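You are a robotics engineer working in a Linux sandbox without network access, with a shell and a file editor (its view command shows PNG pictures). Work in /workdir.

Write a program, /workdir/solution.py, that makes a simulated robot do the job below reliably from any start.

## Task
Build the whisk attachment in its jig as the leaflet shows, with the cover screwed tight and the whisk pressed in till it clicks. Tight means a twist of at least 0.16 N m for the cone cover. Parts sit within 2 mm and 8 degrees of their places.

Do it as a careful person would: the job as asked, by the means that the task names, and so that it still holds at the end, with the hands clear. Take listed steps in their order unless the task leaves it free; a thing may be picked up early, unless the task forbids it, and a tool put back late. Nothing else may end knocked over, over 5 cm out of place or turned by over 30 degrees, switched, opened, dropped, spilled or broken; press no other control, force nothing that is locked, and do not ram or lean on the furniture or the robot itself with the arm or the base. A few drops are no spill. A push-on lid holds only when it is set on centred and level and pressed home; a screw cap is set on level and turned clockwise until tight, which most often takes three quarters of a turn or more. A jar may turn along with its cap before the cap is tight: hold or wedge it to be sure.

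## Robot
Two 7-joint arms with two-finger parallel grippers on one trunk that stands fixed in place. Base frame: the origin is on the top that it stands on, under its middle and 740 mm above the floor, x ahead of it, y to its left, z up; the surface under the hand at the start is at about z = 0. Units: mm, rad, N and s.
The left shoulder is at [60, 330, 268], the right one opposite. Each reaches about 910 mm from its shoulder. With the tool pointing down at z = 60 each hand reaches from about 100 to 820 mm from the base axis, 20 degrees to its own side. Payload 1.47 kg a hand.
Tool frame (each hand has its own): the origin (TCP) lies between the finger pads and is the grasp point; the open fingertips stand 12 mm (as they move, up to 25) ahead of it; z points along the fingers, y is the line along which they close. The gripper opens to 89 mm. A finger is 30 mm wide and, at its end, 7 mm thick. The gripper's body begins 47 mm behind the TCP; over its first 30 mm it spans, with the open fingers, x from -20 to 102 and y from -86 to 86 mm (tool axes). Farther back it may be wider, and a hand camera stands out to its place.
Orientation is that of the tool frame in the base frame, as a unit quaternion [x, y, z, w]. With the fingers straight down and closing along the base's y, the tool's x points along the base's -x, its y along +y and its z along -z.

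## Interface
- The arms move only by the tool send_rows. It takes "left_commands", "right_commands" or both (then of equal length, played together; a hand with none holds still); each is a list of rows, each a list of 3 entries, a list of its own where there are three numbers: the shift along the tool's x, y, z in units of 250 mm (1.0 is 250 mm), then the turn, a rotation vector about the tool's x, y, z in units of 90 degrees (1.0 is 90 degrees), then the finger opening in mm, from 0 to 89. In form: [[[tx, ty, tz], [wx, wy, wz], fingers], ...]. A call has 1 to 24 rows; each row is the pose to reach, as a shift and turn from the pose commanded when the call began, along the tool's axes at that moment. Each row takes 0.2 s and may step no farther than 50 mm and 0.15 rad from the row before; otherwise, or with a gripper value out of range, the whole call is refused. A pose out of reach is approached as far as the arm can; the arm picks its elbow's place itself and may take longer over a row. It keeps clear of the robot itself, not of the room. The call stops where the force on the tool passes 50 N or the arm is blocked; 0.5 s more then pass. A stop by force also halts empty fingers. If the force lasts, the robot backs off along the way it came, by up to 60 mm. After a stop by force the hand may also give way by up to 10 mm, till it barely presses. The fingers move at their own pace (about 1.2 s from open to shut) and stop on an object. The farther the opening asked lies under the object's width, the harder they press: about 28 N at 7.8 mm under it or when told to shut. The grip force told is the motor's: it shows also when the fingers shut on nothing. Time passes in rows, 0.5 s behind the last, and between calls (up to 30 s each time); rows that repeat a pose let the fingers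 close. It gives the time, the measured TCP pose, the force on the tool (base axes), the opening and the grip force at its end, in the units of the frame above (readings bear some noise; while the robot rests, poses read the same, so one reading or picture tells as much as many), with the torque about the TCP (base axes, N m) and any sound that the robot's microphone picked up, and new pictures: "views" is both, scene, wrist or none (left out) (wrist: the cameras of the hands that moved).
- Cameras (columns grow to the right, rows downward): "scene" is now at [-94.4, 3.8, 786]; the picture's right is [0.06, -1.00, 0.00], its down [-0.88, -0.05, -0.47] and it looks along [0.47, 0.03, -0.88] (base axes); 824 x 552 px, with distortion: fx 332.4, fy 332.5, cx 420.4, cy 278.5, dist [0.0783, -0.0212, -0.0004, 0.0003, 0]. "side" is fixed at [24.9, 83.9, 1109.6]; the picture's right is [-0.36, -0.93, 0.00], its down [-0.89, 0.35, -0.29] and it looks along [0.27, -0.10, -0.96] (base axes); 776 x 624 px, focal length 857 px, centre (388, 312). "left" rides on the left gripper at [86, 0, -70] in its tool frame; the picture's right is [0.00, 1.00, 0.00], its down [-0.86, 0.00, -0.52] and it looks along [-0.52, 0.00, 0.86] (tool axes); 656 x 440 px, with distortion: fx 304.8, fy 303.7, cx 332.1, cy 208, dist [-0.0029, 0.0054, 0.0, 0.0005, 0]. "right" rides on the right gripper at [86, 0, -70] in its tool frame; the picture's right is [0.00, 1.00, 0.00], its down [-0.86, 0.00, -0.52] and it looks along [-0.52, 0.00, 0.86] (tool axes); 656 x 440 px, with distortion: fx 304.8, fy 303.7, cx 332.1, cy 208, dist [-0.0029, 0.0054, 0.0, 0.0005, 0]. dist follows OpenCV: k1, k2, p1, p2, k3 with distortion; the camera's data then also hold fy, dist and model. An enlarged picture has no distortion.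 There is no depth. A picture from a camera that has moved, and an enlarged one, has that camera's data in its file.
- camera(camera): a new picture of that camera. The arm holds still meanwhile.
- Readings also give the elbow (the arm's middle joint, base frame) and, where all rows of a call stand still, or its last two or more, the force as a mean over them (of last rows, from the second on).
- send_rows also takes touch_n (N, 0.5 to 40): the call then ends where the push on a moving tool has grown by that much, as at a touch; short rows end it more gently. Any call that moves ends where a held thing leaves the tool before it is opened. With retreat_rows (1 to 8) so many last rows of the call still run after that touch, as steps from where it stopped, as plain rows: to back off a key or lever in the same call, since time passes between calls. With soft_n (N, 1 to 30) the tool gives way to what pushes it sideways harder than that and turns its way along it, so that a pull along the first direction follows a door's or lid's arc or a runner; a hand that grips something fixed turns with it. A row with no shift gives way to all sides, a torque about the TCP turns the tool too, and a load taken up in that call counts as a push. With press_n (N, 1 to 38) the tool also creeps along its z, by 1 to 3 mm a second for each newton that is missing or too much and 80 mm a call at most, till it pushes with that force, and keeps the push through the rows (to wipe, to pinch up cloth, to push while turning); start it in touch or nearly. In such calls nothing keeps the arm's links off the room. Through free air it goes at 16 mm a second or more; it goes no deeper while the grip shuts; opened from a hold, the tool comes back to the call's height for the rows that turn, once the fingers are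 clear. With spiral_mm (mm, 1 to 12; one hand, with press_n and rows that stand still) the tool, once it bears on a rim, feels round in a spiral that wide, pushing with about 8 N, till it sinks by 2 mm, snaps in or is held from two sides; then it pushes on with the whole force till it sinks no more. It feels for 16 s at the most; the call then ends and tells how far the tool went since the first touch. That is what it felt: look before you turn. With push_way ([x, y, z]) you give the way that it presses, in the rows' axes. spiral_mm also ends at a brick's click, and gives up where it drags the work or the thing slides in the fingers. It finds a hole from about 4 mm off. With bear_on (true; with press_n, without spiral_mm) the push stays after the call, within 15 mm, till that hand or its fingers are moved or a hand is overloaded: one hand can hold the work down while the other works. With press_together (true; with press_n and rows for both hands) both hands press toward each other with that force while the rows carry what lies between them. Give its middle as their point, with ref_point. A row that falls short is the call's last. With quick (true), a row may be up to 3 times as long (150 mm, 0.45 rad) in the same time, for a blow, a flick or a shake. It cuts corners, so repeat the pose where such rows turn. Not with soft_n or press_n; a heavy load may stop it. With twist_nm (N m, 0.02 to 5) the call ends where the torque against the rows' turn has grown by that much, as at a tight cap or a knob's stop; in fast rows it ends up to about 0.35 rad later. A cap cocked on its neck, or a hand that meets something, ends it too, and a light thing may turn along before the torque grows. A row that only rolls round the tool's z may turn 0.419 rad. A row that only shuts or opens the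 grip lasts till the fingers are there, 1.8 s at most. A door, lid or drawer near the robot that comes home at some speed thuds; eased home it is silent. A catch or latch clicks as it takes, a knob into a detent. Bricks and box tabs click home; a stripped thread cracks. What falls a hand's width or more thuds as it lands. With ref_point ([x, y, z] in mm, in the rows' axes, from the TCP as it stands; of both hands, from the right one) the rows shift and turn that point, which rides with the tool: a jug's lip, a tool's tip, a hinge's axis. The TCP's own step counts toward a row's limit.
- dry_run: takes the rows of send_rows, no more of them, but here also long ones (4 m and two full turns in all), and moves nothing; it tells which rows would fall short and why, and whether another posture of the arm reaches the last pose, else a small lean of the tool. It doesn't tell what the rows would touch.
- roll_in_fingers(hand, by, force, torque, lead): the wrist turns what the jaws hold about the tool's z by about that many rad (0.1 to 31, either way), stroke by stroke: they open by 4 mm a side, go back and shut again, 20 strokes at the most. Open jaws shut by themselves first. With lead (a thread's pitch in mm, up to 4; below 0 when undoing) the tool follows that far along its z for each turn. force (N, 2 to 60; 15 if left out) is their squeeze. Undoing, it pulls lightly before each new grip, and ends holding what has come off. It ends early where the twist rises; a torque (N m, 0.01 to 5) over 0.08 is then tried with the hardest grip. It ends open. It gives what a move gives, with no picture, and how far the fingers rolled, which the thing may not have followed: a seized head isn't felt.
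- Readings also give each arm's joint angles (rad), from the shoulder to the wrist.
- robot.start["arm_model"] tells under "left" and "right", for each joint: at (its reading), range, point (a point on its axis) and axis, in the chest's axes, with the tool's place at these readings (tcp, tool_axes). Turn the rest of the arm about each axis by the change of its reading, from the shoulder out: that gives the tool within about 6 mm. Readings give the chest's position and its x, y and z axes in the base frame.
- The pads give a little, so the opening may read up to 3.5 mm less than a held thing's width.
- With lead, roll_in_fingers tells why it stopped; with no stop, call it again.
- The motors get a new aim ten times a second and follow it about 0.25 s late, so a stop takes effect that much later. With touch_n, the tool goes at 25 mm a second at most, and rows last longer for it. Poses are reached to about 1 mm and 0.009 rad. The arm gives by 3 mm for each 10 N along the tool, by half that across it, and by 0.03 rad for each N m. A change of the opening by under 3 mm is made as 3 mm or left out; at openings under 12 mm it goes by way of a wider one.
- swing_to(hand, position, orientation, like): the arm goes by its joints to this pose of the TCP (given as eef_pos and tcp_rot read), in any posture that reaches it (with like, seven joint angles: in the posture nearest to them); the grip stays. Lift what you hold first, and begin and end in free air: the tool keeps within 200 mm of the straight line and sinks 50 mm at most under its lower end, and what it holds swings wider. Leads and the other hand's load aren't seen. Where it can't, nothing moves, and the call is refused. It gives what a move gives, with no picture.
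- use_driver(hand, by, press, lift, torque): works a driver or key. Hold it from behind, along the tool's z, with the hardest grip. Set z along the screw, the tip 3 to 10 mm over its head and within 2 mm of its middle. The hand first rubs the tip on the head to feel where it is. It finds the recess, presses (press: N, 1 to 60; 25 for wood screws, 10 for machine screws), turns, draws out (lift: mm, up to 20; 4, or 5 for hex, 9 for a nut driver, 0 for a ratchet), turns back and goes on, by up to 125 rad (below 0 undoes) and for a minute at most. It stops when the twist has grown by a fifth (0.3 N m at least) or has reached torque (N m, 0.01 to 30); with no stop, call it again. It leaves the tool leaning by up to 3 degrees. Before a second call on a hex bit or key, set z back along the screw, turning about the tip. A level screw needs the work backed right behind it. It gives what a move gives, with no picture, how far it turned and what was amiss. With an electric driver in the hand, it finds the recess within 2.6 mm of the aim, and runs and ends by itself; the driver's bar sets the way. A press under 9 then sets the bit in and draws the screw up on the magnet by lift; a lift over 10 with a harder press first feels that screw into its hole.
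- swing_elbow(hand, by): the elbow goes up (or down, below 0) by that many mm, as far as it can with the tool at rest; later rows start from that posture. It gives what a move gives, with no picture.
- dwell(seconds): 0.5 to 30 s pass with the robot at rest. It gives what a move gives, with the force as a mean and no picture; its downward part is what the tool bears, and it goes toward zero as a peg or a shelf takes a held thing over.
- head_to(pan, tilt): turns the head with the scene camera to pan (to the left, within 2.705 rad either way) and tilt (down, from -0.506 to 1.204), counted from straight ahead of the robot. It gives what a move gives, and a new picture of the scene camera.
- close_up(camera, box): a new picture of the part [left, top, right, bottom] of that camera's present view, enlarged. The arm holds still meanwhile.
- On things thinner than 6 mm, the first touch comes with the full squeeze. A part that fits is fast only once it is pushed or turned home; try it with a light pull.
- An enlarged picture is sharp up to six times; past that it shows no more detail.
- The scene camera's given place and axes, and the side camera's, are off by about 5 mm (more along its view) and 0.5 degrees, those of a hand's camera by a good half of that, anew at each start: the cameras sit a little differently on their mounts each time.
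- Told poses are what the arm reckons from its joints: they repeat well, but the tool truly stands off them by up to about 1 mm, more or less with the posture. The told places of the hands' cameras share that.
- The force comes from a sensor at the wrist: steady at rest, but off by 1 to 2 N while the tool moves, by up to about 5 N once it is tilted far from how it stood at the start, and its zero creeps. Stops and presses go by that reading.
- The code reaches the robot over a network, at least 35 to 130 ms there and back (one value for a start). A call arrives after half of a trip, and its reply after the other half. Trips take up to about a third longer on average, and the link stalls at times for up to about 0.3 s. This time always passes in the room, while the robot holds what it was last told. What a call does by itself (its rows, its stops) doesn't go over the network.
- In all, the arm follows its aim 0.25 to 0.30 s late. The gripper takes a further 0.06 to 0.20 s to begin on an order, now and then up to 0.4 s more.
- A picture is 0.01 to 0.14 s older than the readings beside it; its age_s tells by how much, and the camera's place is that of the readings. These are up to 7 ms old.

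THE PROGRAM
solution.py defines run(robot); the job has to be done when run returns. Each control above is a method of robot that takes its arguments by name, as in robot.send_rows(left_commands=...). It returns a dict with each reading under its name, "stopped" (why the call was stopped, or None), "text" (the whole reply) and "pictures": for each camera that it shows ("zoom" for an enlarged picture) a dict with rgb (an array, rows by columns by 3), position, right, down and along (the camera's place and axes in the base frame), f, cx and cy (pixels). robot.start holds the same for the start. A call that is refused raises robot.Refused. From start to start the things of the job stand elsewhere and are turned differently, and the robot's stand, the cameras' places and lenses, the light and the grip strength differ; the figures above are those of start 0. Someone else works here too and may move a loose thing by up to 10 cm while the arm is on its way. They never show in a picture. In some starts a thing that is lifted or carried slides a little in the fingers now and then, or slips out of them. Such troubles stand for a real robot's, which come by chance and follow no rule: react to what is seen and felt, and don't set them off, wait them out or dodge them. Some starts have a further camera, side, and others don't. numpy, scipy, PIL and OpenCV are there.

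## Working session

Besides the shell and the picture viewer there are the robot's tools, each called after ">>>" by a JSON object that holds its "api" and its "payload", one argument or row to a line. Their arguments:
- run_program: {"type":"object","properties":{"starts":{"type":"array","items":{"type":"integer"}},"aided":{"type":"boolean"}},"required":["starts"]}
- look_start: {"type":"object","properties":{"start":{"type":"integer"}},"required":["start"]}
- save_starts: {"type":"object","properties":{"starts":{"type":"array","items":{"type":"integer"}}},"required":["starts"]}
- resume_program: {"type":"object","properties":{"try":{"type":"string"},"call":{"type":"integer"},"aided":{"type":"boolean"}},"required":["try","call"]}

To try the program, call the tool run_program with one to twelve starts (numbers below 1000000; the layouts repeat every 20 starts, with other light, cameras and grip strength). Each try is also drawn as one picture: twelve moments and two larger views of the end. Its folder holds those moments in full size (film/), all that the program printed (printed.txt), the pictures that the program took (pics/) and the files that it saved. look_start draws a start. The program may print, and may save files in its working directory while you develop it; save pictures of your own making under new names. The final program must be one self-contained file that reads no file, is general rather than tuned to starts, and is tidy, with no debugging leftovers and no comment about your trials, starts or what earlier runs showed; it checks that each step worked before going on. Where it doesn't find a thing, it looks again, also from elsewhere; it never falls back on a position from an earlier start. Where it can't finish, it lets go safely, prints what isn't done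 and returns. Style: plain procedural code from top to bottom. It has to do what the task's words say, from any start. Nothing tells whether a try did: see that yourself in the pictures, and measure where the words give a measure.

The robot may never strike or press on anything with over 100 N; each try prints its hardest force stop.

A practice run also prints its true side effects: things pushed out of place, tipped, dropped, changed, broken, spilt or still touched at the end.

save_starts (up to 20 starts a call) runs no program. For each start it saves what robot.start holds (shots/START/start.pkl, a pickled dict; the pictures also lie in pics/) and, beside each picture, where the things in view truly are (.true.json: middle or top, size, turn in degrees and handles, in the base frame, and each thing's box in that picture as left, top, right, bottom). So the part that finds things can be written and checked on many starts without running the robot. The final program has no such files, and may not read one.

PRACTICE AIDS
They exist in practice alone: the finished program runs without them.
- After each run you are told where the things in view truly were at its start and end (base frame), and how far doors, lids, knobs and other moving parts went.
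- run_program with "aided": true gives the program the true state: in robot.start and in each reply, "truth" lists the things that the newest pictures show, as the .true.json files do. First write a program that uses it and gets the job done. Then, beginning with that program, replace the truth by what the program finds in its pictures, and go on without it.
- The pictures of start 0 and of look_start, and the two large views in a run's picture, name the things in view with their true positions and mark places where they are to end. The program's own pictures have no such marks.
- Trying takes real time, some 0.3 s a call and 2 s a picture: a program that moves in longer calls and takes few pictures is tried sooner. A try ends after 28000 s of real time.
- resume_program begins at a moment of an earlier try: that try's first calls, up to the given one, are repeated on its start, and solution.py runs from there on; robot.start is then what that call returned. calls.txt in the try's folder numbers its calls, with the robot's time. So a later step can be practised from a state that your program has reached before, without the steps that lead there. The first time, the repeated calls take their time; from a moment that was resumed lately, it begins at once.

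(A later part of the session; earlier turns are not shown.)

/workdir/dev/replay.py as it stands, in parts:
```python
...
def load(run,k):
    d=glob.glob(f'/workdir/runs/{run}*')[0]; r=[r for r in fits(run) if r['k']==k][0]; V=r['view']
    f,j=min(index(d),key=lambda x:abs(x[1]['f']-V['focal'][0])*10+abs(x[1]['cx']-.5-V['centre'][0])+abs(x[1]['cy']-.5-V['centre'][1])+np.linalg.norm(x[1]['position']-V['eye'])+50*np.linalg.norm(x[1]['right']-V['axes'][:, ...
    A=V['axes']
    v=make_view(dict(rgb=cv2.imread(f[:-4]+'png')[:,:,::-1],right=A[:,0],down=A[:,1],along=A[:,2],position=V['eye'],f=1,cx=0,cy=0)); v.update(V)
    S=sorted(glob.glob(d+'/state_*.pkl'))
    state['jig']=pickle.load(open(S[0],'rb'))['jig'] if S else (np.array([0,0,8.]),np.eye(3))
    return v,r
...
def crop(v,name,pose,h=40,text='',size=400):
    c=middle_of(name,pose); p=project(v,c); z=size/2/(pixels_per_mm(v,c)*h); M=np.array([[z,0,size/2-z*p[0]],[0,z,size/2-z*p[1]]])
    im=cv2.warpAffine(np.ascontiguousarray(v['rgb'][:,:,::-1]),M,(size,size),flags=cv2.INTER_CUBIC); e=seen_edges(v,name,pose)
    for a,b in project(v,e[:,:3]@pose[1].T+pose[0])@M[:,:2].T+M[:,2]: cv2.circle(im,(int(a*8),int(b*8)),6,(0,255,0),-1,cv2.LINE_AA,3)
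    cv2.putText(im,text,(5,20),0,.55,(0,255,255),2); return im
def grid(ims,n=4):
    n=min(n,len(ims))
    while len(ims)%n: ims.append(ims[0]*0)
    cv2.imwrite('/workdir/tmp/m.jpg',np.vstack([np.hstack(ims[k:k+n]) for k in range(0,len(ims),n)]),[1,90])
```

```bash
cd /workdir; for s in 256 260 259; do echo "=== $s"; grep -B12 -A1 "TROUBLE" runs/056_start$s/log.txt | cut -c1-200; grep NOTED runs/056_start$s/log.txt | cut -c1-330; done; sed -n 55,140p dev/src/10_models.py
```

```text
=== 256
[127]   fit 60 planet 172.7 237.7 3.8 y106.6 t30.6 s 0.4
[127]   fit 61 planet 172.6 251.0 -0.2 y14.0 t0.4 s 0.98
[127]   fit 62 planet 172.6 251.1 -0.3 y14.0 t0.4 s 0.98
[127]   fit 63 planet 172.5 247.6 -0.3 y103.8 t15.3 s 0.62
[127]   fit 64 planet 172.6 247.7 -0.2 y103.5 t14.6 s 0.55
[127]   fit 65 planet 172.6 250.8 -0.2 y14.0 t0.4 s 0.98
[128] send l 239.0 174.0 233.7 46.2 y96.9 l-39.8 F -0.2 0.4 0.4 T 0.0 q -0.2 -0.6 1.5 2.8 0.4 1.1 -0.7 g 0.1 w 27.5  
[129] send l 240.4 174.5 233.9 33.3 y97.0 l-40.4 F -0.3 0.0 0.4 T -0.02 q -0.3 -0.6 1.6 2.8 0.4 1.1 -0.7 g 0.0 w 27.5 touch=4 
[130] send l 242.0 174.4 234.0 33.3 y97.0 l-40.4 F -0.2 0.3 0.5 T -0.01 q -0.3 -0.6 1.6 2.8 0.4 1.1 -0.7 g 22.5 w 0.0  
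[131] send l 243.2 174.4 234.0 33.3 y97.0 l-40.4 F -0.2 0.2 0.4 T -0.02 q -0.3 -0.6 1.6 2.8 0.4 1.1 -0.7 g 0.0 w 4.0  
[132] send l 244.0 174.3 234.1 41.4 y96.9 l-40.3 F -0.3 0.3 0.2 T -0.03 q -0.3 -0.6 1.5 2.8 0.4 1.1 -0.7 g 0.0 w 4.0  
[133] send l 245.0 174.3 234.1 41.3 y97.0 l-40.4 F -0.2 0.2 0.5 T -0.01 q -0.3 -0.6 1.5 2.8 0.4 1.1 -0.7 g 0.0 w 9.9  
[133] TROUBLE the fingers didn't shut on the planet
[133] MARK trouble
[31] NOTED 18s whisk 195 -236 T83; cup 264 -38; carrier 299 304; spindle 163 87; cover 248 230; ring gear 270 477; bearing 226 -315; bush 93 46; planet 356 -47; planet 171 252; spacer 241 54; seal 380 150; sun pinion 476 -214; planet 421 -269 MISSING []
[146] NOTED 9s whisk 195 -236 T83; spindle 163 87; cover 248 230; ring gear 270 477; bearing 226 -315; planet 171 252; spacer 241 54; seal 380 150; planet 420 -269 MISSING []
=== 260
[67]   fit 47 bush 379.4 -50.1 31.1 y-153.9 t28.3 s 0.33
[67]   fit 48 bush 378.6 -50.3 26.2 y17.1 t15.0 s 0.9
[67]   fit 49 bush 378.6 -50.3 26.2 y17.1 t15.0 s 0.9
[68] send l 136.1 384.1 -12.3 72.6 y82.5 l0.2 F -0.1 0.4 -0.3 T -0.01 q 0.9 0.2 -0.1 2.2 0.0 0.7 -0.9 g 0.0 w 29.6  
[69]   fit 50 bush 380.7 -49.2 24.7 y3.3 t0.8 s 0.31
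[69]   fit 51 bush 380.1 -50.8 28.1 y3.3 t1.7 s 0.35
[70] send l 139.0 380.0 -50.6 73.0 y17.4 l-0.2 F -0.2 0.5 -0.2 T -0.01 q 0.7 0.3 0.1 2.1 -0.1 0.7 -1.9 g 0.0 w 26.8  
[71] send l 140.9 380.0 -50.1 57.2 y17.4 l-0.1 F -0.2 0.6 0.8 T -0.01 q 0.7 0.3 0.1 2.1 -0.1 0.7 -1.9 g 0.1 w 26.8 touch=3 stopped in row 5 (left hand): TOUCH
[72] send l 141.9 379.9 -50.0 57.1 y17.4 l-0.0 F -0.2 0.4 -0.2 T -0.01 q 0.7 0.3 0.1 2.1 -0.1 0.7 -1.9 g 22.1 w 0.0  stopped in row 1 (left hand): the held thing left the tool; the commanded pose is n
[73] send l 143.7 379.9 -49.9 57.5 y17.4 l-0.0 F -0.3 0.7 0.4 T -0.01 q 0.7 0.3 0.1 2.1 -0.1 0.7 -1.9 g 0.1 w 4.0  
[74] send l 144.5 379.6 -49.9 65.3 y17.4 l-0.1 F -0.1 0.3 -0.3 T 0.0 q 0.7 0.3 0.1 2.1 -0.1 0.7 -1.9 g 0.0 w 4.4  
[75] send l 145.5 379.5 -49.8 65.2 y17.4 l-0.0 F -0.1 0.4 -0.2 T -0.01 q 0.7 0.3 0.1 2.1 -0.1 0.7 -1.9 g 0.0 w 8.5  
[75] TROUBLE the fingers didn't shut on the bush
[75] MARK trouble
--
[239] send r 434.8 380.8 -48.5 96.5 y-33.4 l0.1 F 0.0 0.7 -0.5 T 0.01 q 0.3 0.1 0.4 2.4 -0.0 0.7 -1.8 g 0.0 w 25.6  
[240] send r 435.8 380.8 -48.5 96.6 y-33.4 l0.2 F 0.0 0.7 -0.6 T 0.01 q 0.3 0.1 0.4 2.4 -0.0 0.7 -1.8 g 0.0 w 30.8  
[241] send r 437.6 413.0 -69.5 127.2 y-33.5 l-0.1 F -0.1 0.6 -0.5 T 0.0 q 0.3 0.0 0.3 2.3 -0.0 0.8 -1.9 g 0.0 w 30.8  
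[242]   fit 106 bearing 380.9 -48.1 62.0 y7.1 t0.1 s 0.86
[242] MARK 11 fitted
[242] >> take cover
[243] dry every row is in reach
[244] send r 443.8 225.2 304.7 94.0 y-134.6 l0.1 F 0.2 0.9 -0.1 T 0.01 q 1.2 0.8 0.2 1.3 -0.2 1.1 0.6 g 0.0 w 72.4  
[245] send r 444.8 225.3 304.7 93.8 y-134.6 l-0.3 F 0.1 0.6 -0.6 T 0.0 q 1.2 0.8 0.2 1.3 -0.2 1.1 0.6 g 0.1 w 72.4  
[246]   srch 107 cover 225.1 301.9 -0.3 y0.0 t0.1 s 0.95
[247] send r 446.2 226.1 302.2 65.3 y-135.6 l0.2 F 0.1 0.6 -0.3 T 0.0 q 1.2 0.8 0.2 1.3 -0.2 1.0 0.6 g 0.2 w 72.4  
[248] send r 448.0 224.6 302.6 46.1 y-135.6 l0.1 F 0.2 0.8 0.0 T 0.01 q 1.2 0.8 0.2 1.3 -0.2 1.0 0.6 g 0.0 w 72.4 touch=4 stopped in row 6 (right hand): TOUCH
[248] TROUBLE the fingers didn't get down to the cover
[248] MARK trouble
[32] NOTED 19s whisk 574 -273 T83; cup 158 -25; cover 226 305; ring gear 319 201; spindle 413 -422; bearing 233 -123; sun pinion 325 -235; carrier 360 108; planet 294 -135; seal 336 261; planet 280 24; planet 469 -50; spacer 371 -226; bush 463 75 MISSING []
[87] NOTED 26s whisk 574 -273 T83; cover 226 305; ring gear 319 201; spindle 413 -422; bearing 233 -123; sun pinion 325 -235; carrier 360 108; seal 336 261; planet 280 24; planet 294 -135; spacer 371 -226; planet 469 -50 MISSING ['bush']
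[261] NOTED 4s whisk 574 -273 T83; cover 225 245; seal 336 261 MISSING []
=== 259
[70]   srch 32 sun pinion 150.3 -77.3 10.6 y-108.7 t95.7 s 0.04
[70]   srch 33 sun pinion 151.7 -65.6 5.2 y123.6 t80.8 s 0.04
[70]   srch 34 sun pinion 153.7 -89.4 29.0 y0.0 t180.0 s 0.01
[70]   srch 35 sun pinion 144.3 -85.2 11.7 y-11.2 t98.0 s 0.02
[70]   srch 36 sun pinion 144.2 -82.7 4.7 y-16.9 t69.4 s 0.03
[70]   fit 37 sun pinion 132.0 -65.2 29.5 y131.4 t179.2 s 0.01
[70]   fit 38 sun pinion 133.0 -64.4 30.5 y-164.6 t179.0 s 0.03
[70]   fit 39 sun pinion 152.0 -64.7 5.6 y123.6 t80.7 s 0.12
[70]   fit 40 sun pinion 152.0 -64.7 5.6 y123.7 t80.8 s 0.13
[70]   fit 41 sun pinion 150.3 -96.4 4.3 y82.6 t52.1 s 0.04
[70]   fit 42 sun pinion 149.9 -96.3 4.4 y80.9 t52.2 s 0.04
[70]   fit 43 sun pinion 118.9 -84.4 0.0 y28.6 t0.1 s 0.01
[70] TROUBLE the sun pinion isn't where it was seen
[70] MARK trouble
[31] NOTED 15s whisk 69 -236 T83; cup 205 21; cover 208 339; spindle 335 -107; ring gear 359 89; bearing 180 -53; planet 281 79; planet 298 40; planet 299 -26; spacer 219 -123; carrier 421 164; seal 187 221; sun pinion 121 -86; bush 292 300 MISSING []
[82] NOTED 12s whisk 69 -236 T83; cover 208 339; spindle 335 -107; ring gear 359 90; bearing 180 -53; carrier 421 164; planet 281 79; planet 298 40; planet 299 -26; spacer 219 -123; seal 187 221; sun pinion 158 23 T90 MISSING []
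GEAR_FLANK = [(5.35, 1.16), (6.45, 1.0), (7.72, 0.37)]
PIN = [(0, 7.4), (2, 7.4), (2, 21.25), (0.8, 22.5), (0, 22.5)]
WIRE_RADIUS = 0.6
WIRE = [(4.4, 50), (18.1, 99), (22.4, 118), (22.7, 128), (19.8, 139), (14.6, 149), (8.7, 155.5), (0, 158.5)]

# profile: (radius, height) round the section; rims: those of its corners that show as circles (all, if left out);
# sides: those of its edges that show as outlines; lines: further edges; fallen: all that, if it differs from the
# side; folds: turns that look alike (0: round); bulk: (radius, top) of stacked cylinders that hold it.
SHAPES = {
    "cup": dict(profile=[(6.75, 0.5), (28.9, 0.5), (28.9, 14.0), (26.2, 14.3), (26.2, 23), (25.4, 24), (24.1, 24),
                         (23.5, 23.4), (23.5, 20.6), (10.95, 20.6), (10.1, 19.8), (10.1, 15.7), (6.75, 15.7)],
                rims=[0, 1, 2, 5, 6, 8, 9, 10, 11, 12], sides=[1], lines=lug(32.4) + lug(-32.4), folds=2,
                bulk=[(33, 10.5), (29, 14), (26.3, 24)]),
    "bush": dict(profile=washer(5.22, 10, 9, 0.8, 0.8, 0.85), sides=[1], folds=0, bulk=[(10, 9)]),
    "sun pinion": dict(profile=[(0, 0), (4.9, 0), (4.9, 15), (7.6, 15), (7.6, 19), (5.35, 19), (5.35, 29), (0, 29)],
                       rims=[1, 3], sides=[1, 3], lines=[toothed(12, GEAR_FLANK, 29)], folds=12,
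                       fallen=dict(profile=[(0, 0), (4.1, 0), (4.9, 0.8), (4.9, 15), (7.6, 15), (7.6, 19), (7, 19),
                                            (7, 29), (0, 29)], rims=[1, 2, 3, 4, 5], sides=[2, 4], lines=teeth(19, 29)),
                       bulk=[(5, 15), (7.7, 29)]),
    "carrier": dict(profile=[(10.45, 0.4), (18.35, 0.4), (18.35, 7.1), (18.05, 7.4), (10.45, 7.4)], rims=[0, 1, 2, 4],
                    sides=[1], pins=True, folds=3, bulk=[(18.4, 7.4), (15.3, 22.5)]),
    "planet": dict(profile=[(2.25, 0), (5.35, 0), (5.35, 10.25), (2.25, 10.25)], rims=[3],
                   lines=[toothed(12, GEAR_FLANK, 10.25)], folds=12, bulk=[(7.7, 10.25)],
                   fallen=dict(profile=[(2.25, 0), (7, 0), (7, 10.25), (2.25, 10.25)], rims=[0, 3],
                               lines=teeth(0, 10.25))),
    "ring gear": dict(profile=[(21, 0), (23.35, 0), (23.35, 18), (21, 18)], rims=[1, 2], sides=[1],
                      lines=[toothed(36, [(18.6, 1.28), (19.8, 0.83), (21, 0.25)], 18)], folds=36,
                      fallen=dict(profile=[(19.5, 0), (23.35, 0), (23.35, 18), (19.5, 18)], sides=[1]),
                      bulk=[(23.4, 18)]),
    "spindle": dict(profile=[(0, 0), (18.35, 0), (18.35, 7.2), (17.95, 7.6), (6, 7.6), (6, 39.6), (5, 40.6),
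                             (4, 40.6), (2.8, 39.3), (2.8, 30), (0, 30)], sides=[1, 4],
                    lines=[hoop(spot, 2.4, 7.6) for spot in PIN_SPOTS], folds=3, bulk=[(18.4, 7.6), (6, 40.6)]),
    "spacer": dict(profile=[(6.3, 0), (9, 0), (9, 8), (7.05, 8), (6.3, 7.25)], sides=[1], folds=0, bulk=[(9, 8)]),
    "bearing": dict(profile=[(6.3, 0.4), (11, 0.4), (11, 7.5), (10.5, 8), (9.6, 8), (7.7, 8), (6.85, 8), (6.3, 7.45)],
                    sides=[1], folds=0, bulk=[(11, 8)]),
    "cover": dict(profile=[(6.55, 0), (29.2, 0), (29.2, 25.4), (15.4, 44.6), (14.4, 51.3), (13.4, 52.3), (6.55, 52.3)],
                  rims=[1, 2, 4, 5, 6], sides=[1, 2], folds=0, bulk=[(29.5, 29), (25, 38), (19, 52.3)]),
    "seal": dict(profile=washer(6.3, 10.5, 8, 0.72, 1.2, 0.75), sides=[1], folds=0, bulk=[(10.5, 8)]),
    "whisk": dict(profile=[(0, 0), (2.5, 0), (2.5, 10), (5.5, 10), (7, 11.5), (7, 43), (5, 45), (0, 45)],
                  rims=[1, 4, 5, 6], sides=[1, 4], wires=True, folds=8,
                  bulk=[(2.5, 10), (7, 58), (12, 78), (18, 99), (23.5, 145), (17, 159)]),
}

# usual: how well its edges agree with a picture from afar, standing and fallen; colour: its brightness, redness and
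# blueness against the bench; slants: the angles of its axis over level at which it can rest when it doesn't stand.
LOOKS = {
    "cup": dict(usual=(0.68, 0.6), colour=(-0.47, 0.04, 0.0), slants=[-QUARTER, 0]),
    "bush": dict(usual=(0.85, 0.7), colour=(0.1, 0.32, -0.53), slants=[0]),
    "sun pinion": dict(usual=(0.47, 0.45), colour=(0.3, 0.01, 0.0), slants=[-QUARTER, 0, 0.18]),
    "carrier": dict(usual=(0.6, 0.55), colour=(0.13, 0.44, -0.42), slants=[-QUARTER, 0, -0.3]),
    "planet": dict(usual=(0.38, 0.5), colour=(0.66, 0.05, -0.08), slants=[0]),
    "ring gear": dict(usual=(0.6, 0.6), colour=(-0.26, -0.43, -0.03), slants=[0]),
    "spindle": dict(usual=(0.72, 0.6), colour=(0.6, 0.03, -0.01), slants=[-0.36]),
    "spacer": dict(usual=(0.82, 0.7), colour=(-0.04, -0.52, -0.55), slants=[0]),
    "bearing": dict(usual=(0.72, 0.6), colour=(0.0, 0.17, -0.03), slants=[0]),
    "cover": dict(usual=(0.77, 0.65), colour=(-0.78, 0.02, 0.02), slants=[-QUARTER, 0, -0.52]),
    "seal": dict(usual=(0.85, 0.7), colour=(-0.19, 0.85, -0.07), slants=[0]),
    "whisk": dict(usual=0.45),
}

# width: across the fingers; hold: the fingertips' height on it when it stands; waists: (height, width) where it is
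# taken when it doesn't; squeeze: how far a soft part is pressed; seat: its underside's height when fitted; release:
# that height when it is let go, where the fingers need room; thread: that height before it is screwed down.
HANDLING = {
    "cup": dict(width=52.5, hold=15.2, waists=[(7, 60)], seat=8),
    "bush": dict(width=20, hold=4.6, waists=[(4.5, 20)], seat=23.7, release=28.2),
    "sun pinion": dict(width=15, hold=20, waists=[(22, 15), (10, 15)], seat=17.7),
    "carrier": dict(width=36.7, hold=3.2, waists=[(4, 36.7)], seat=28.6, release=30.5),
    "planet": dict(width=14, hold=5.5, waists=[(5, 15)], seat=36.3, release=42.5),
    "ring gear": dict(width=46.7, hold=8, waists=[(9, 46.7)], seat=28.6),
    "spindle": dict(width=12, hold=22, waists=[(28, 12)], seat=46.6),
    "spacer": dict(width=18, hold=2, waists=[(4, 18)], seat=54.2),
    "bearing": dict(width=22, hold=2, waists=[(4, 22)], seat=62.2),
    "cover": dict(width=58.5, hold=11, waists=[(12, 58.5)], seat=23.6, thread=30),
    "seal": dict(width=21, squeeze=2.2, hold=2, waists=[(4, 21)], seat=75.9, release=82.5),
    "whisk": dict(width=14, waists=[(26, 14), (36, 14), (122, 43)], seat=76),
}

PARTS = {name: dict(shape, **LOOKS[name], **HANDLING[name], radius=max(shape["bulk"])[0], height=shape["bulk"][-1][1])
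         for name, shape in SHAPES.items()}

ORDER = ["cup", "bush", "sun pinion", "carrier", "planet", "planet", "planet", "ring gear", "spindle", "spacer",
         "bearing", "cover", "seal", "whisk"]
SMALL_GEARS = ["sun pinion", "planet"]
SAME_AT_BOTH_ENDS = ["bush", "planet", "ring gear", "spacer", "bearing", "seal"]
```

```bash
cd /workdir; export OMP_NUM_THREADS=1; awk -F'[][]' '$2>=123' runs/056_start263/log.txt | grep -v "swin\|head" | grep -v "srch" | grep -v "fit .* s 0\.[0-7]"| cut -c1-190 | head -50;  awk -F'[][]' '$2>=56 && $2<=68' runs/056_start260/log.txt | cut -c1-190 | head -30; awk -F'[][]' '$2>=87 && $2<=112' runs/056_start260/log.txt | grep -v srch | grep -v "fit .* s 0\.[0-7]"| cut -c1-190 | head -40; cat > tmp/q1.py <<'E'
exec(open('dev/replay.py').read())
ims=[]
for run,k in (('056_start263',39),('056_start263',41),('056_start263',52),('056_start263',71),('056_start260',48),('056_start260',50)):
    v,r=load(run,k)
    ims.append(crop(v,'bush',r['out'] if r['share']>0.7 else (r['out'][0],r['out'][1]),h=28,text=f'{run} {k}',size=480))
grid(ims,3)
E
python tmp/q1.py
```

```text
[123]   fit 78 bush 280.0 -5.7 28.8 y90.6 t47.7 s 0.93
[123]   fit 79 bush 280.0 -5.7 28.9 y90.6 t47.7 s 0.95
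[124] send l 310.4 280.8 -14.4 72.7 y90.0 l-8.8 F -0.2 -0.2 0.0 T 0.0 q 0.1 0.3 1.0 2.3 -0.4 0.8 -0.2 g 0.1 w 33.9  
[125] send l 312.2 280.8 -15.2 56.8 y90.6 l-8.3 F -0.5 -0.4 0.7 T 0.0 q 0.1 0.3 0.9 2.3 -0.5 0.8 -0.2 g 0.4 w 33.9 touch=4 stopped in row 5 (left hand): TOUCH
[125] TROUBLE the fingers didn't get down to the bush
[125] MARK trouble
[125] >> survey
[126] send l 317.1 329.3 459.3 321.2 y74.4 l-0.1 F -0.1 -0.2 -0.2 T -0.01 q -0.5 -0.6 0.0 2.3 0.0 1.4 -2.3 g 0.0 w 33.9  
[137] NOTED 28s whisk 213 -102 T83; cover 98 50; ring gear 287 233; spindle 254 152; bearing 140 -262; seal 373 295; sun pinion 188 -13; carrier 274 -147; spacer 382 -14; planet 335 118; pla
[137] >> look_in_place bush
[138] send r 361.8 316.7 -11.8 73.2 y-18.8 l0.1 F 0.4 -0.6 -0.7 T 0.0 q 0.2 0.1 0.7 2.5 -0.1 0.6 -1.8 g 0.1 w 89.0  
[139] send r 363.1 315.8 -13.3 73.1 y-18.8 l0.0 F 0.5 -0.5 -0.7 T 0.0 q 0.2 0.1 0.7 2.5 -0.1 0.6 -1.8 g 0.0 w 89.0  
[140]   fit 91 bush 280.7 -5.7 27.9 y90.5 t46.6 s 0.94
[140]   fit 92 bush 280.7 -5.7 27.9 y90.5 t46.6 s 0.95
[141] send r 368.6 287.5 -37.6 73.4 y-75.7 l-0.0 F 0.2 -0.7 -0.9 T 0.0 q 0.2 -0.1 0.7 2.6 0.1 0.6 -1.0 g 0.0 w 89.0  
[142] MARK 1 fitted
[142] >> take bush
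[143] dry every row is in reach
[144] send r 374.0 283.5 -47.9 105.0 y137.5 l-0.1 F 0.4 -0.8 -0.9 T 0.0 q -0.2 -0.3 1.1 2.6 0.4 0.8 1.3 g 0.0 w 33.6  
[145] send r 376.9 280.1 -15.4 92.4 y90.5 l-8.4 F 0.3 -0.8 -0.8 T 0.0 q -0.3 -0.3 1.3 2.6 0.7 0.6 2.0 g 0.0 w 33.6  
[146]   fit 104 bush 280.6 -5.5 28.4 y90.6 t45.9 s 0.99
[146]   fit 105 bush 280.6 -5.6 28.5 y90.6 t45.9 s 0.97
[147] send r 380.2 281.9 -15.6 72.1 y91.0 l-8.4 F 0.2 -0.5 -0.6 T 0.0 q -0.5 -0.2 1.4 2.6 0.6 0.5 2.0 g 0.0 w 33.6  
[148] send r 381.9 281.8 -14.6 57.9 y91.1 l-8.8 F 0.5 -1.2 -0.1 T 0.01 q -0.7 -0.1 1.6 2.6 0.6 0.4 2.0 g 0.6 w 33.6 touch=4 stopped in row 5 (right hand): TOUCH
[148] TROUBLE the fingers didn't get down to the bush
[148] MARK trouble
[148] >> survey
[150] send r 389.3 377.4 -258.6 189.4 y-176.3 l0.2 F 0.7 -0.5 -0.8 T -0.01 q -0.2 -0.5 0.3 2.6 0.2 1.0 -0.0 g 0.1 w 33.6  
[151] send r 394.1 330.2 -458.9 320.3 y-74.8 l0.0 F 0.2 -0.9 -0.8 T -0.01 q 0.0 -0.7 -0.3 2.3 -0.2 1.5 -2.1 g 0.0 w 33.6  
[161] NOTED 29s whisk 213 -102 T83; cover 98 50; ring gear 287 233; spindle 254 152; bearing 140 -262; seal 373 295; sun pinion 188 -13; carrier 274 -147; spacer 382 -14; planet 336 118; pla
[161] >> look_in_place bush
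[162] send r 437.5 313.8 -12.2 74.2 y-18.6 l0.0 F 0.5 -0.3 -1.0 T 0.0 q 0.2 0.1 0.7 2.5 -0.1 0.6 -1.9 g 0.1 w 89.0  
[163]   fit 117 bush 281.0 -4.6 27.8 y89.5 t45.4 s 0.95
[163]   fit 118 bush 281.0 -4.6 27.8 y89.5 t45.4 s 0.95
[164] send r 443.2 288.5 -37.5 73.1 y-75.9 l-0.2 F 0.4 -0.5 -0.7 T -0.02 q 0.2 -0.0 0.7 2.6 0.0 0.6 -0.9 g 0.0 w 89.0  
[165] MARK 1 fitted
[165] >> take bush
[166] dry every row is in reach
[167] send r 445.8 281.1 12.3 91.0 y-90.3 l-8.6 F 0.3 -1.1 -0.8 T 0.0 q 0.2 0.2 0.8 2.3 -0.2 0.9 -0.4 g 0.1 w 33.6  
[168]   fit 128 bush 280.7 -4.5 27.5 y91.6 t38.8 s 0.91
[168]   fit 129 bush 280.5 -4.9 27.7 y90.2 t42.0 s 0.92
[168]   fit 130 bush 280.5 -5.3 28.0 y89.4 t45.6 s 0.95
[168]   fit 131 bush 280.5 -5.3 28.0 y89.3 t45.6 s 0.95
[169] send r 449.5 280.8 10.5 73.0 y-90.9 l-8.6 F 0.0 -0.7 -1.0 T 0.0 q 0.2 0.2 0.8 2.3 -0.3 0.8 -0.3 g 0.1 w 33.6  
[170] send r 451.2 280.9 11.4 57.9 y-90.8 l-8.6 F 0.0 -0.1 -0.1 T -0.01 q 0.2 0.2 0.8 2.3 -0.4 0.8 -0.3 g 0.2 w 33.6 touch=4 stopped in row 5 (right hand): TOUCH
[170] TROUBLE the fingers didn't get down to the bush
[170] MARK trouble
[56] send l 117.8 461.1 75.4 29.4 y21.6 l-0.0 F -0.4 0.3 -0.4 T 0.01 q 0.5 0.4 0.0 2.2 -0.0 0.6 -2.2 g 0.0 w 34.1  
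[57] send l 119.6 461.5 75.3 29.5 y21.9 l-0.2 F -0.2 0.2 0.1 T -0.01 q 0.5 0.4 0.0 2.2 -0.0 0.6 -2.2 g 28.3 w 20.0  
[57] >> line_up left 0
[58] send l 122.0 412.2 -33.3 75.3 y25.2 l0.2 F -0.2 0.4 -0.5 T 0.0 q 0.7 0.3 0.1 2.1 -0.0 0.7 -1.9 g 28.0 w 20.0  
[59]   fit 34 bush 412.0 -32.9 45.4 y3.3 t0.5 s 0.87
[60]   fit 35 cup 379.6 -49.8 9.0 y90.5 t0.1 s 0.71
[60]   fit 36 cup 379.6 -49.8 8.9 y90.4 t0.3 s 0.72
[61] send l 124.4 379.9 -50.7 66.5 y25.2 l-0.2 F -0.3 0.6 -0.5 T -0.02 q 0.8 0.3 0.1 2.1 -0.1 0.7 -1.8 g 28.0 w 20.0  
[62] send l 125.6 379.1 -50.1 58.0 y25.2 l-0.2 F -0.3 0.3 -0.4 T 0.0 q 0.8 0.3 0.1 2.1 -0.1 0.7 -1.8 g 27.7 w 20.0 touch=7 
[63] send l 126.8 379.7 -49.9 57.7 y25.2 l-0.0 F -0.4 0.3 -0.2 T -0.01 q 0.7 0.3 0.1 2.1 -0.1 0.7 -1.8 g 0.0 w 24.8  
[64] send l 127.6 379.7 -49.8 66.0 y25.2 l0.0 F -0.2 0.3 -0.2 T 0.0 q 0.7 0.3 0.1 2.1 -0.1 0.7 -1.8 g 0.0 w 24.8  
[65] send l 128.8 379.7 -49.8 66.0 y25.2 l0.0 F -0.2 0.2 -0.3 T -0.01 q 0.7 0.3 0.1 2.1 -0.1 0.7 -1.8 g 0.1 w 29.6  
[66] send l 130.4 413.0 -33.6 73.4 y25.2 l0.0 F -0.3 0.3 -0.2 T -0.01 q 0.7 0.3 0.1 2.1 -0.1 0.7 -1.9 g 0.1 w 29.6  
[67]   fit 37 bush 379.6 -50.1 26.4 y3.3 t1.5 s 0.31
[67]   fit 38 bush 379.0 -50.3 27.6 y3.3 t0.8 s 0.32
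[67]   srch 39 bush 380.8 -49.7 23.7 y0.0 t0.0 s 0.34
[67]   srch 40 bush 378.5 -50.3 26.4 y17.2 t15.5 s 0.79
[67]   srch 41 bush 382.5 -48.5 30.2 y-152.4 t40.7 s 0.4
[67]   srch 42 bush 387.5 -46.8 33.4 y-156.8 t77.4 s 0.3
[67]   srch 43 bush 375.1 -51.7 33.7 y21.4 t88.9 s 0.24
[67]   fit 44 bush 378.6 -50.3 26.2 y-0.0 t15.0 s 0.89
[67]   fit 45 bush 378.6 -50.3 26.3 y-0.0 t15.0 s 0.89
[67]   fit 46 bush 380.2 -49.7 30.5 y-153.7 t31.6 s 0.33
[67]   fit 47 bush 379.4 -50.1 31.1 y-153.9 t28.3 s 0.33
[67]   fit 48 bush 378.6 -50.3 26.2 y17.1 t15.0 s 0.9
[67]   fit 49 bush 378.6 -50.3 26.2 y17.1 t15.0 s 0.9
[68] send l 136.1 384.1 -12.3 72.6 y82.5 l0.2 F -0.1 0.4 -0.3 T -0.01 q 0.9 0.2 -0.1 2.2 0.0 0.7 -0.9 g 0.0 w 29.6  
[87] swin r 161.1 330.1 -460.2 319.8 y-74.3 l0.1 F 0.0 0.7 -0.1 T 0.0 q -0.5 -0.6 0.0 2.3 0.0 1.4 -2.3 g 0.1 w 61.2  
[87] NOTED 26s whisk 574 -273 T83; cover 226 305; ring gear 319 201; spindle 413 -422; bearing 233 -123; sun pinion 325 -235; carrier 360 108; seal 336 261; planet 280 24; planet 294 -135; s
[87] >> look_in_place bush
[88] send r 191.8 412.3 -71.4 72.6 y-34.0 l-0.1 F 0.1 0.4 -0.1 T -0.01 q 0.1 0.2 0.5 2.4 -0.2 0.6 -1.8 g 0.1 w 88.8  
[89]   fit 52 bush 380.3 -49.8 23.8 y-0.0 t0.3 s 0.93
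[89] MARK 2 fitted
[89] >> take sun pinion
[90] send r 196.9 325.9 -235.9 77.7 y-34.3 l-0.1 F 0.0 0.4 -0.2 T -0.01 q -0.0 -0.4 0.4 2.9 0.3 0.6 -2.4 g 0.0 w 29.2  
[92] send r 198.1 326.9 -233.3 59.2 y-34.3 l0.0 F -0.2 0.4 -0.5 T 0.0 q -0.0 -0.3 0.4 2.9 0.2 0.5 -2.4 g 0.0 w 29.2  
[93] send r 199.3 326.5 -234.2 45.0 y-34.3 l0.1 F -0.1 0.4 0.0 T 0.0 q -0.0 -0.2 0.4 2.9 0.2 0.5 -2.4 g 0.2 w 29.2 touch=4 
[94] send r 200.9 326.5 -234.2 45.0 y-34.3 l0.1 F 0.1 0.3 0.0 T -0.01 q -0.0 -0.2 0.4 2.9 0.2 0.5 -2.4 g 27.7 w 12.7  
[94] >> line_up right 0
[95] send r 203.7 409.2 -68.8 90.0 y-33.8 l0.1 F -0.1 0.4 -0.5 T 0.0 q 0.1 0.1 0.6 2.3 -0.1 0.7 -1.8 g 27.8 w 12.7  
[96]   fit 54 sun pinion 409.5 -69.0 45.1 y8.1 t0.7 s 0.82
[97]   fit 55 bush 379.9 -49.5 24.0 y-0.0 t0.0 s 0.85
[98] send r 205.6 378.6 -49.2 82.0 y-33.5 l-0.2 F 0.1 0.4 -0.4 T 0.01 q 0.1 0.1 0.6 2.4 -0.1 0.6 -1.7 g 28.0 w 12.7  
[99] send r 207.8 380.3 -49.1 62.7 y-33.8 l-0.2 F -0.2 0.3 0.4 T 0.0 q 0.1 0.2 0.6 2.4 -0.2 0.6 -1.7 g 28.5 w 12.7 touch=7 stopped in row 7 (right hand): TOUCH
[100] send r 209.0 380.4 -49.1 62.7 y-33.9 l0.3 F -0.1 0.4 -0.1 T 0.0 q 0.1 0.2 0.6 2.4 -0.2 0.6 -1.7 g 0.0 w 17.2  
[101] send r 209.8 379.8 -49.9 69.9 y-33.9 l0.1 F 0.3 0.4 -0.3 T 0.0 q 0.1 0.1 0.6 2.4 -0.1 0.6 -1.7 g 0.0 w 17.2  
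[102] send r 210.8 379.8 -49.9 69.9 y-33.9 l0.1 F 0.2 0.4 -0.3 T 0.0 q 0.1 0.1 0.6 2.4 -0.1 0.6 -1.7 g 0.0 w 22.4  
[103] send r 212.4 413.1 -70.2 87.3 y-34.0 l-0.1 F -0.2 0.5 -0.2 T 0.01 q 0.1 0.1 0.6 2.3 -0.1 0.7 -1.8 g 0.1 w 22.4  
[104]   fit 56 sun pinion 380.7 -49.7 18.0 y7.9 t0.7 s 1.0
[104] MARK 3 fitted
[104] >> take carrier
[105] send r 217.9 329.5 -460.4 318.8 y-74.6 l0.1 F 0.0 0.4 -0.2 T 0.0 q -0.4 -0.6 -0.0 2.3 -0.0 1.4 -2.3 g 0.1 w 22.4  
[106] send l 221.6 360.4 108.0 69.4 y17.6 l0.1 F -0.2 0.5 0.0 T -0.01 q 0.1 -0.0 0.5 2.6 0.0 0.6 -2.2 g 0.0 w 50.8  
[108] send l 223.3 359.2 106.5 50.0 y17.1 l-0.0 F -0.1 0.9 -0.5 T 0.0 q 0.1 0.0 0.5 2.6 -0.0 0.5 -2.2 g 0.1 w 50.8  
[109] send l 224.9 358.8 107.0 27.9 y17.1 l-0.0 F -0.2 0.6 -0.1 T 0.0 q 0.1 0.1 0.5 2.6 -0.1 0.4 -2.1 g 0.0 w 50.8 touch=4 
[110] send l 226.4 358.4 105.6 22.8 y17.1 l-0.0 F -0.4 0.8 0.5 T 0.01 q 0.1 0.1 0.5 2.6 -0.2 0.4 -2.1 g 0.0 w 50.8 touch=3 stopped in row 4 (left hand): TOUCH
[111] send l 227.8 358.6 106.5 28.1 y17.1 l-0.0 F -0.3 0.7 -0.1 T -0.01 q 0.1 0.1 0.5 2.6 -0.1 0.4 -2.1 g 0.0 w 50.8  
[112] send l 229.4 358.5 106.5 28.1 y17.6 l-0.0 F -0.3 0.7 0.7 T -0.01 q 0.1 0.1 0.5 2.6 -0.1 0.4 -2.1 g 28.1 w 35.6  
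[112] >> line_up left 0
```

View /workdir/tmp/m.jpg

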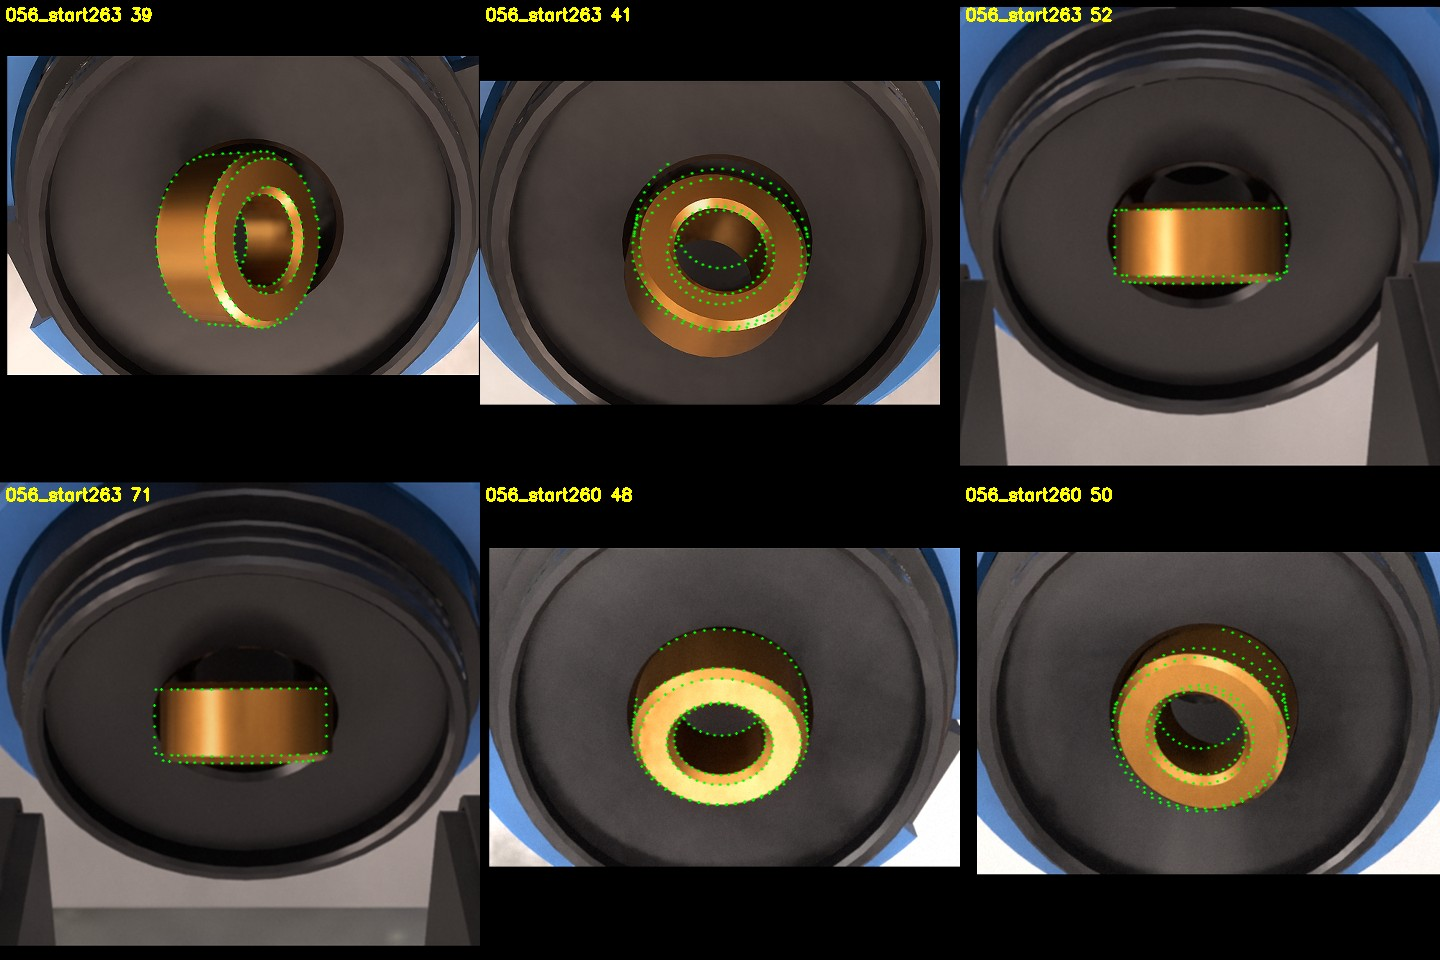

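```bash
cd /workdir; export OMP_NUM_THREADS=1; awk -F'[][]' '$2>=120 && $2<=175' runs/056_start256/log.txt | grep -v "swin\|head" | cut -c1-190 | head -70; sed -n 140,297p dev/src/10_models.py | grep -n "def upright" -A22
```

```text
[120] send r 221.4 343.0 52.1 79.5 y-49.0 l0.2 F 0.2 0.2 -0.9 T -0.01 q 1.1 0.2 -0.2 2.2 0.1 0.7 -1.4 g 0.1 w 21.6  
[121] send r 223.0 366.7 23.8 92.4 y-48.9 l0.2 F 0.0 0.0 -1.0 T 0.01 q 1.1 0.2 -0.2 2.2 0.1 0.7 -1.5 g 0.1 w 21.6  
[122]   fit 53 planet 341.8 52.5 36.9 y-50.5 t0.5 s 0.97
[122] MARK 5 fitted
[122] >> take planet
[123] send r 227.8 330.1 -459.7 321.0 y-74.4 l-0.2 F -0.2 0.3 -0.9 T 0.01 q 0.4 -0.8 -0.6 2.3 -0.4 1.6 -1.8 g 0.1 w 21.6  
[124] dry every row is in reach
[125] send l 232.9 201.2 200.8 105.4 y101.9 l-22.6 F -0.3 0.3 0.2 T -0.01 q 0.0 -0.8 1.0 2.8 0.4 1.2 -0.9 g 0.0 w 27.5  
[126] send l 235.1 170.5 243.3 63.5 y91.2 l-40.2 F -0.4 0.2 0.6 T -0.04 q -0.0 -0.7 1.3 2.9 0.4 1.2 -0.8 g 0.1 w 27.5  
[127]   srch 54 planet 172.6 250.3 0.0 y14.0 t0.0 s 0.73
[127]   srch 55 planet 172.9 240.9 2.4 y102.8 t17.8 s 0.76
[127]   srch 56 planet 172.5 232.8 4.5 y79.5 t36.1 s 0.49
[127]   srch 57 planet 170.0 242.0 7.7 y-179.6 t88.9 s 0.34
[127]   srch 58 planet 160.7 242.5 7.7 y-6.9 t86.6 s 0.39
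[127]   fit 59 planet 172.9 236.1 4.4 y85.0 t32.0 s 0.36
[127]   fit 60 planet 172.7 237.7 3.8 y106.6 t30.6 s 0.4
[127]   fit 61 planet 172.6 251.0 -0.2 y14.0 t0.4 s 0.98
[127]   fit 62 planet 172.6 251.1 -0.3 y14.0 t0.4 s 0.98
[127]   fit 63 planet 172.5 247.6 -0.3 y103.8 t15.3 s 0.62
[127]   fit 64 planet 172.6 247.7 -0.2 y103.5 t14.6 s 0.55
[127]   fit 65 planet 172.6 250.8 -0.2 y14.0 t0.4 s 0.98
[128] send l 239.0 174.0 233.7 46.2 y96.9 l-39.8 F -0.2 0.4 0.4 T 0.0 q -0.2 -0.6 1.5 2.8 0.4 1.1 -0.7 g 0.1 w 27.5  
[129] send l 240.4 174.5 233.9 33.3 y97.0 l-40.4 F -0.3 0.0 0.4 T -0.02 q -0.3 -0.6 1.6 2.8 0.4 1.1 -0.7 g 0.0 w 27.5 touch=4 
[130] send l 242.0 174.4 234.0 33.3 y97.0 l-40.4 F -0.2 0.3 0.5 T -0.01 q -0.3 -0.6 1.6 2.8 0.4 1.1 -0.7 g 22.5 w 0.0  
[131] send l 243.2 174.4 234.0 33.3 y97.0 l-40.4 F -0.2 0.2 0.4 T -0.02 q -0.3 -0.6 1.6 2.8 0.4 1.1 -0.7 g 0.0 w 4.0  
[132] send l 244.0 174.3 234.1 41.4 y96.9 l-40.3 F -0.3 0.3 0.2 T -0.03 q -0.3 -0.6 1.5 2.8 0.4 1.1 -0.7 g 0.0 w 4.0  
[133] send l 245.0 174.3 234.1 41.3 y97.0 l-40.4 F -0.2 0.2 0.5 T -0.01 q -0.3 -0.6 1.5 2.8 0.4 1.1 -0.7 g 0.0 w 9.9  
[133] TROUBLE the fingers didn't shut on the planet
[133] MARK trouble
[133] >> survey
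[134] send l 250.2 355.6 319.7 231.1 y94.9 l0.2 F 0.2 0.0 -0.7 T 0.0 q -0.4 -0.7 0.4 2.6 0.2 1.2 -1.7 g 0.1 w 9.9  
[135] send l 252.4 330.6 459.7 319.9 y74.3 l0.1 F -0.1 -0.1 -0.5 T 0.0 q -0.5 -0.6 0.0 2.3 0.0 1.4 -2.3 g 0.1 w 9.9  
[146] NOTED 9s whisk 195 -236 T83; spindle 163 87; cover 248 230; ring gear 270 477; bearing 226 -315; planet 171 252; spacer 241 54; seal 380 150; planet 420 -269 MISSING []
[146] >> take planet
[147] dry every row is in reach
[148] send l 278.5 200.5 199.9 105.8 y101.9 l-22.7 F 0.2 0.4 -0.1 T 0.02 q -0.0 -0.8 1.0 2.8 0.5 1.2 -0.9 g 0.0 w 28.0  
[149] send l 280.7 170.7 243.5 64.0 y90.8 l-39.9 F -0.1 0.1 0.6 T 0.0 q -0.0 -0.8 1.4 2.9 0.4 1.2 -0.9 g 0.0 w 28.0  
[150]   srch 66 planet 172.5 251.0 0.1 y14.0 t0.0 s 0.76
[150]   srch 67 planet 172.5 251.2 1.3 y-106.5 t10.9 s 0.79
[150]   srch 68 planet 173.0 233.1 4.5 y86.1 t36.1 s 0.59
[150]   srch 69 planet 159.4 240.3 7.6 y-1.6 t78.5 s 0.34
[150]   srch 70 planet 169.9 241.9 7.6 y15.5 t82.0 s 0.27
[150]   fit 71 planet 173.0 236.8 4.5 y85.9 t32.0 s 0.28
[150]   fit 72 planet 172.9 239.9 3.2 y98.8 t30.8 s 0.42
[150]   fit 73 planet 172.5 251.3 -0.0 y13.9 t0.4 s 0.99
[150]   fit 74 planet 172.5 251.3 -0.0 y13.9 t0.5 s 0.99
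[150]   fit 75 planet 172.5 251.3 0.0 y-106.0 t0.5 s 0.99
[150]   fit 76 planet 172.5 251.3 -0.0 y-106.0 t0.4 s 0.99
[150]   fit 77 planet 172.5 251.3 -0.0 y14.0 t0.4 s 0.99
[151] send l 284.4 172.8 241.4 45.1 y90.4 l-40.1 F 0.0 0.3 1.1 T 0.0 q -0.1 -0.7 1.5 2.9 0.4 1.1 -0.8 g 0.3 w 28.0  
[152] send l 285.5 172.5 242.0 31.9 y90.4 l-40.1 F 0.1 0.1 0.4 T 0.01 q -0.2 -0.7 1.6 2.9 0.4 1.0 -0.8 g 0.0 w 28.0 touch=4 
[153] send l 287.1 172.5 242.0 31.9 y90.4 l-40.1 F 0.0 0.0 0.8 T -0.01 q -0.2 -0.7 1.6 2.9 0.4 1.0 -0.8 g 28.3 w 12.8  
[153] >> put_down left
[154] send l 288.1 172.6 242.2 38.0 y90.4 l-40.1 F -0.1 0.3 0.2 T -0.01 q -0.2 -0.7 1.5 2.9 0.4 1.1 -0.8 g 27.6 w 12.8  
[155] dry every row is in reach
[156] send l 293.3 307.5 173.2 46.0 y43.1 l-29.3 F -0.1 -0.4 0.3 T 0.02 q -0.4 -0.6 1.5 2.9 0.2 0.4 -1.5 g 27.0 w 12.8  
[157] send l 295.2 307.9 172.4 34.2 y43.2 l-29.4 F 0.1 -0.7 1.2 T 0.04 q -0.5 -0.6 1.6 2.9 0.2 0.4 -1.5 g 27.8 w 12.8 touch=3 stopped in row 7 (left hand): TOUCH
[158] send l 296.6 308.0 172.4 34.2 y43.2 l-29.1 F -0.1 -0.5 0.2 T 0.03 q -0.5 -0.6 1.6 2.9 0.2 0.4 -1.5 g 0.1 w 17.6  
[159] send l 297.4 307.8 172.4 41.8 y43.2 l-29.0 F 0.0 -0.5 0.0 T 0.03 q -0.4 -0.6 1.5 2.9 0.2 0.4 -1.6 g 0.2 w 17.6  
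[160] send l 298.4 307.9 171.5 41.6 y43.2 l-29.1 F 0.1 -0.4 0.2 T 0.03 q -0.4 -0.6 1.5 2.9 0.2 0.4 -1.6 g 0.0 w 22.4  
[160] MARK 5 fitted
[160] >> take planet
[161] send l 304.2 310.6 175.4 60.1 y22.4 l-0.2 F -0.1 0.1 -0.5 T 0.0 q -0.0 -0.3 0.6 2.9 0.3 0.5 -2.4 g 0.1 w 27.5  
[162]   srch 78 planet 309.7 174.6 0.1 y27.1 t0.0 s 1.4
[163] send l 305.3 309.4 174.4 39.6 y22.0 l0.2 F 0.1 -0.1 -0.5 T 0.0 q -0.0 -0.2 0.7 2.9 0.3 0.4 -2.4 g 0.0 w 27.5  
[164] send l 306.3 309.2 174.5 31.0 y22.0 l-0.2 F -0.2 0.2 -0.7 T 0.0 q -0.0 -0.2 0.7 2.9 0.2 0.4 -2.4 g 0.0 w 27.5 touch=4 
[165] send l 308.0 310.3 174.5 25.5 y22.0 l-0.4 F 0.3 0.1 -0.2 T 0.02 q -0.1 -0.1 0.7 2.9 0.2 0.4 -2.3 g 0.2 w 27.5 touch=3 stopped in row 5 (left hand): TOUCH
[166] send l 309.4 309.8 174.6 31.0 y22.0 l-0.4 F -0.1 -0.1 -0.7 T 0.0 q -0.1 -0.2 0.7 2.9 0.2 0.4 -2.4 g 0.2 w 27.5  
[167] send l 311.0 309.8 174.7 31.0 y22.0 l-0.2 F 0.1 0.1 -0.5 T 0.0 q -0.0 -0.2 0.7 2.9 0.2 0.4 -2.4 g 27.6 w 12.8  
[167] >> line_up left 0
32:def upright(pose):
33-    return pose[1][2, 2] > 0.85
34-
35-
36-def looks_fallen(name, pose):
37-    """Whether the thing shows the edges of a fallen one; a small gear does at a slight tilt."""
38-    return not upright(pose) or name in SMALL_GEARS and askew(pose)
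39-
40-
41-def along(pose, height):
42-    """The point so far up a thing's axis."""
43-    return pose[0] + height * pose[1][:, 2]
44-
45-
46-def middle_of(name, pose):
47-    return along(pose, PARTS[name]["height"] / 2)
48-
49-
50-def pointing(name, pose, way):
51-    """The pose or, for a lying part that is the same at both ends, the one of its two whose axis points that way."""
52-    if name in SAME_AT_BOTH_ENDS and lying(pose) and pose[1][:, 2] @ way < 0:
53-        return along(pose, PARTS[name]["height"]), pose[1] * [1, -1, -1]
54-    return pose
```

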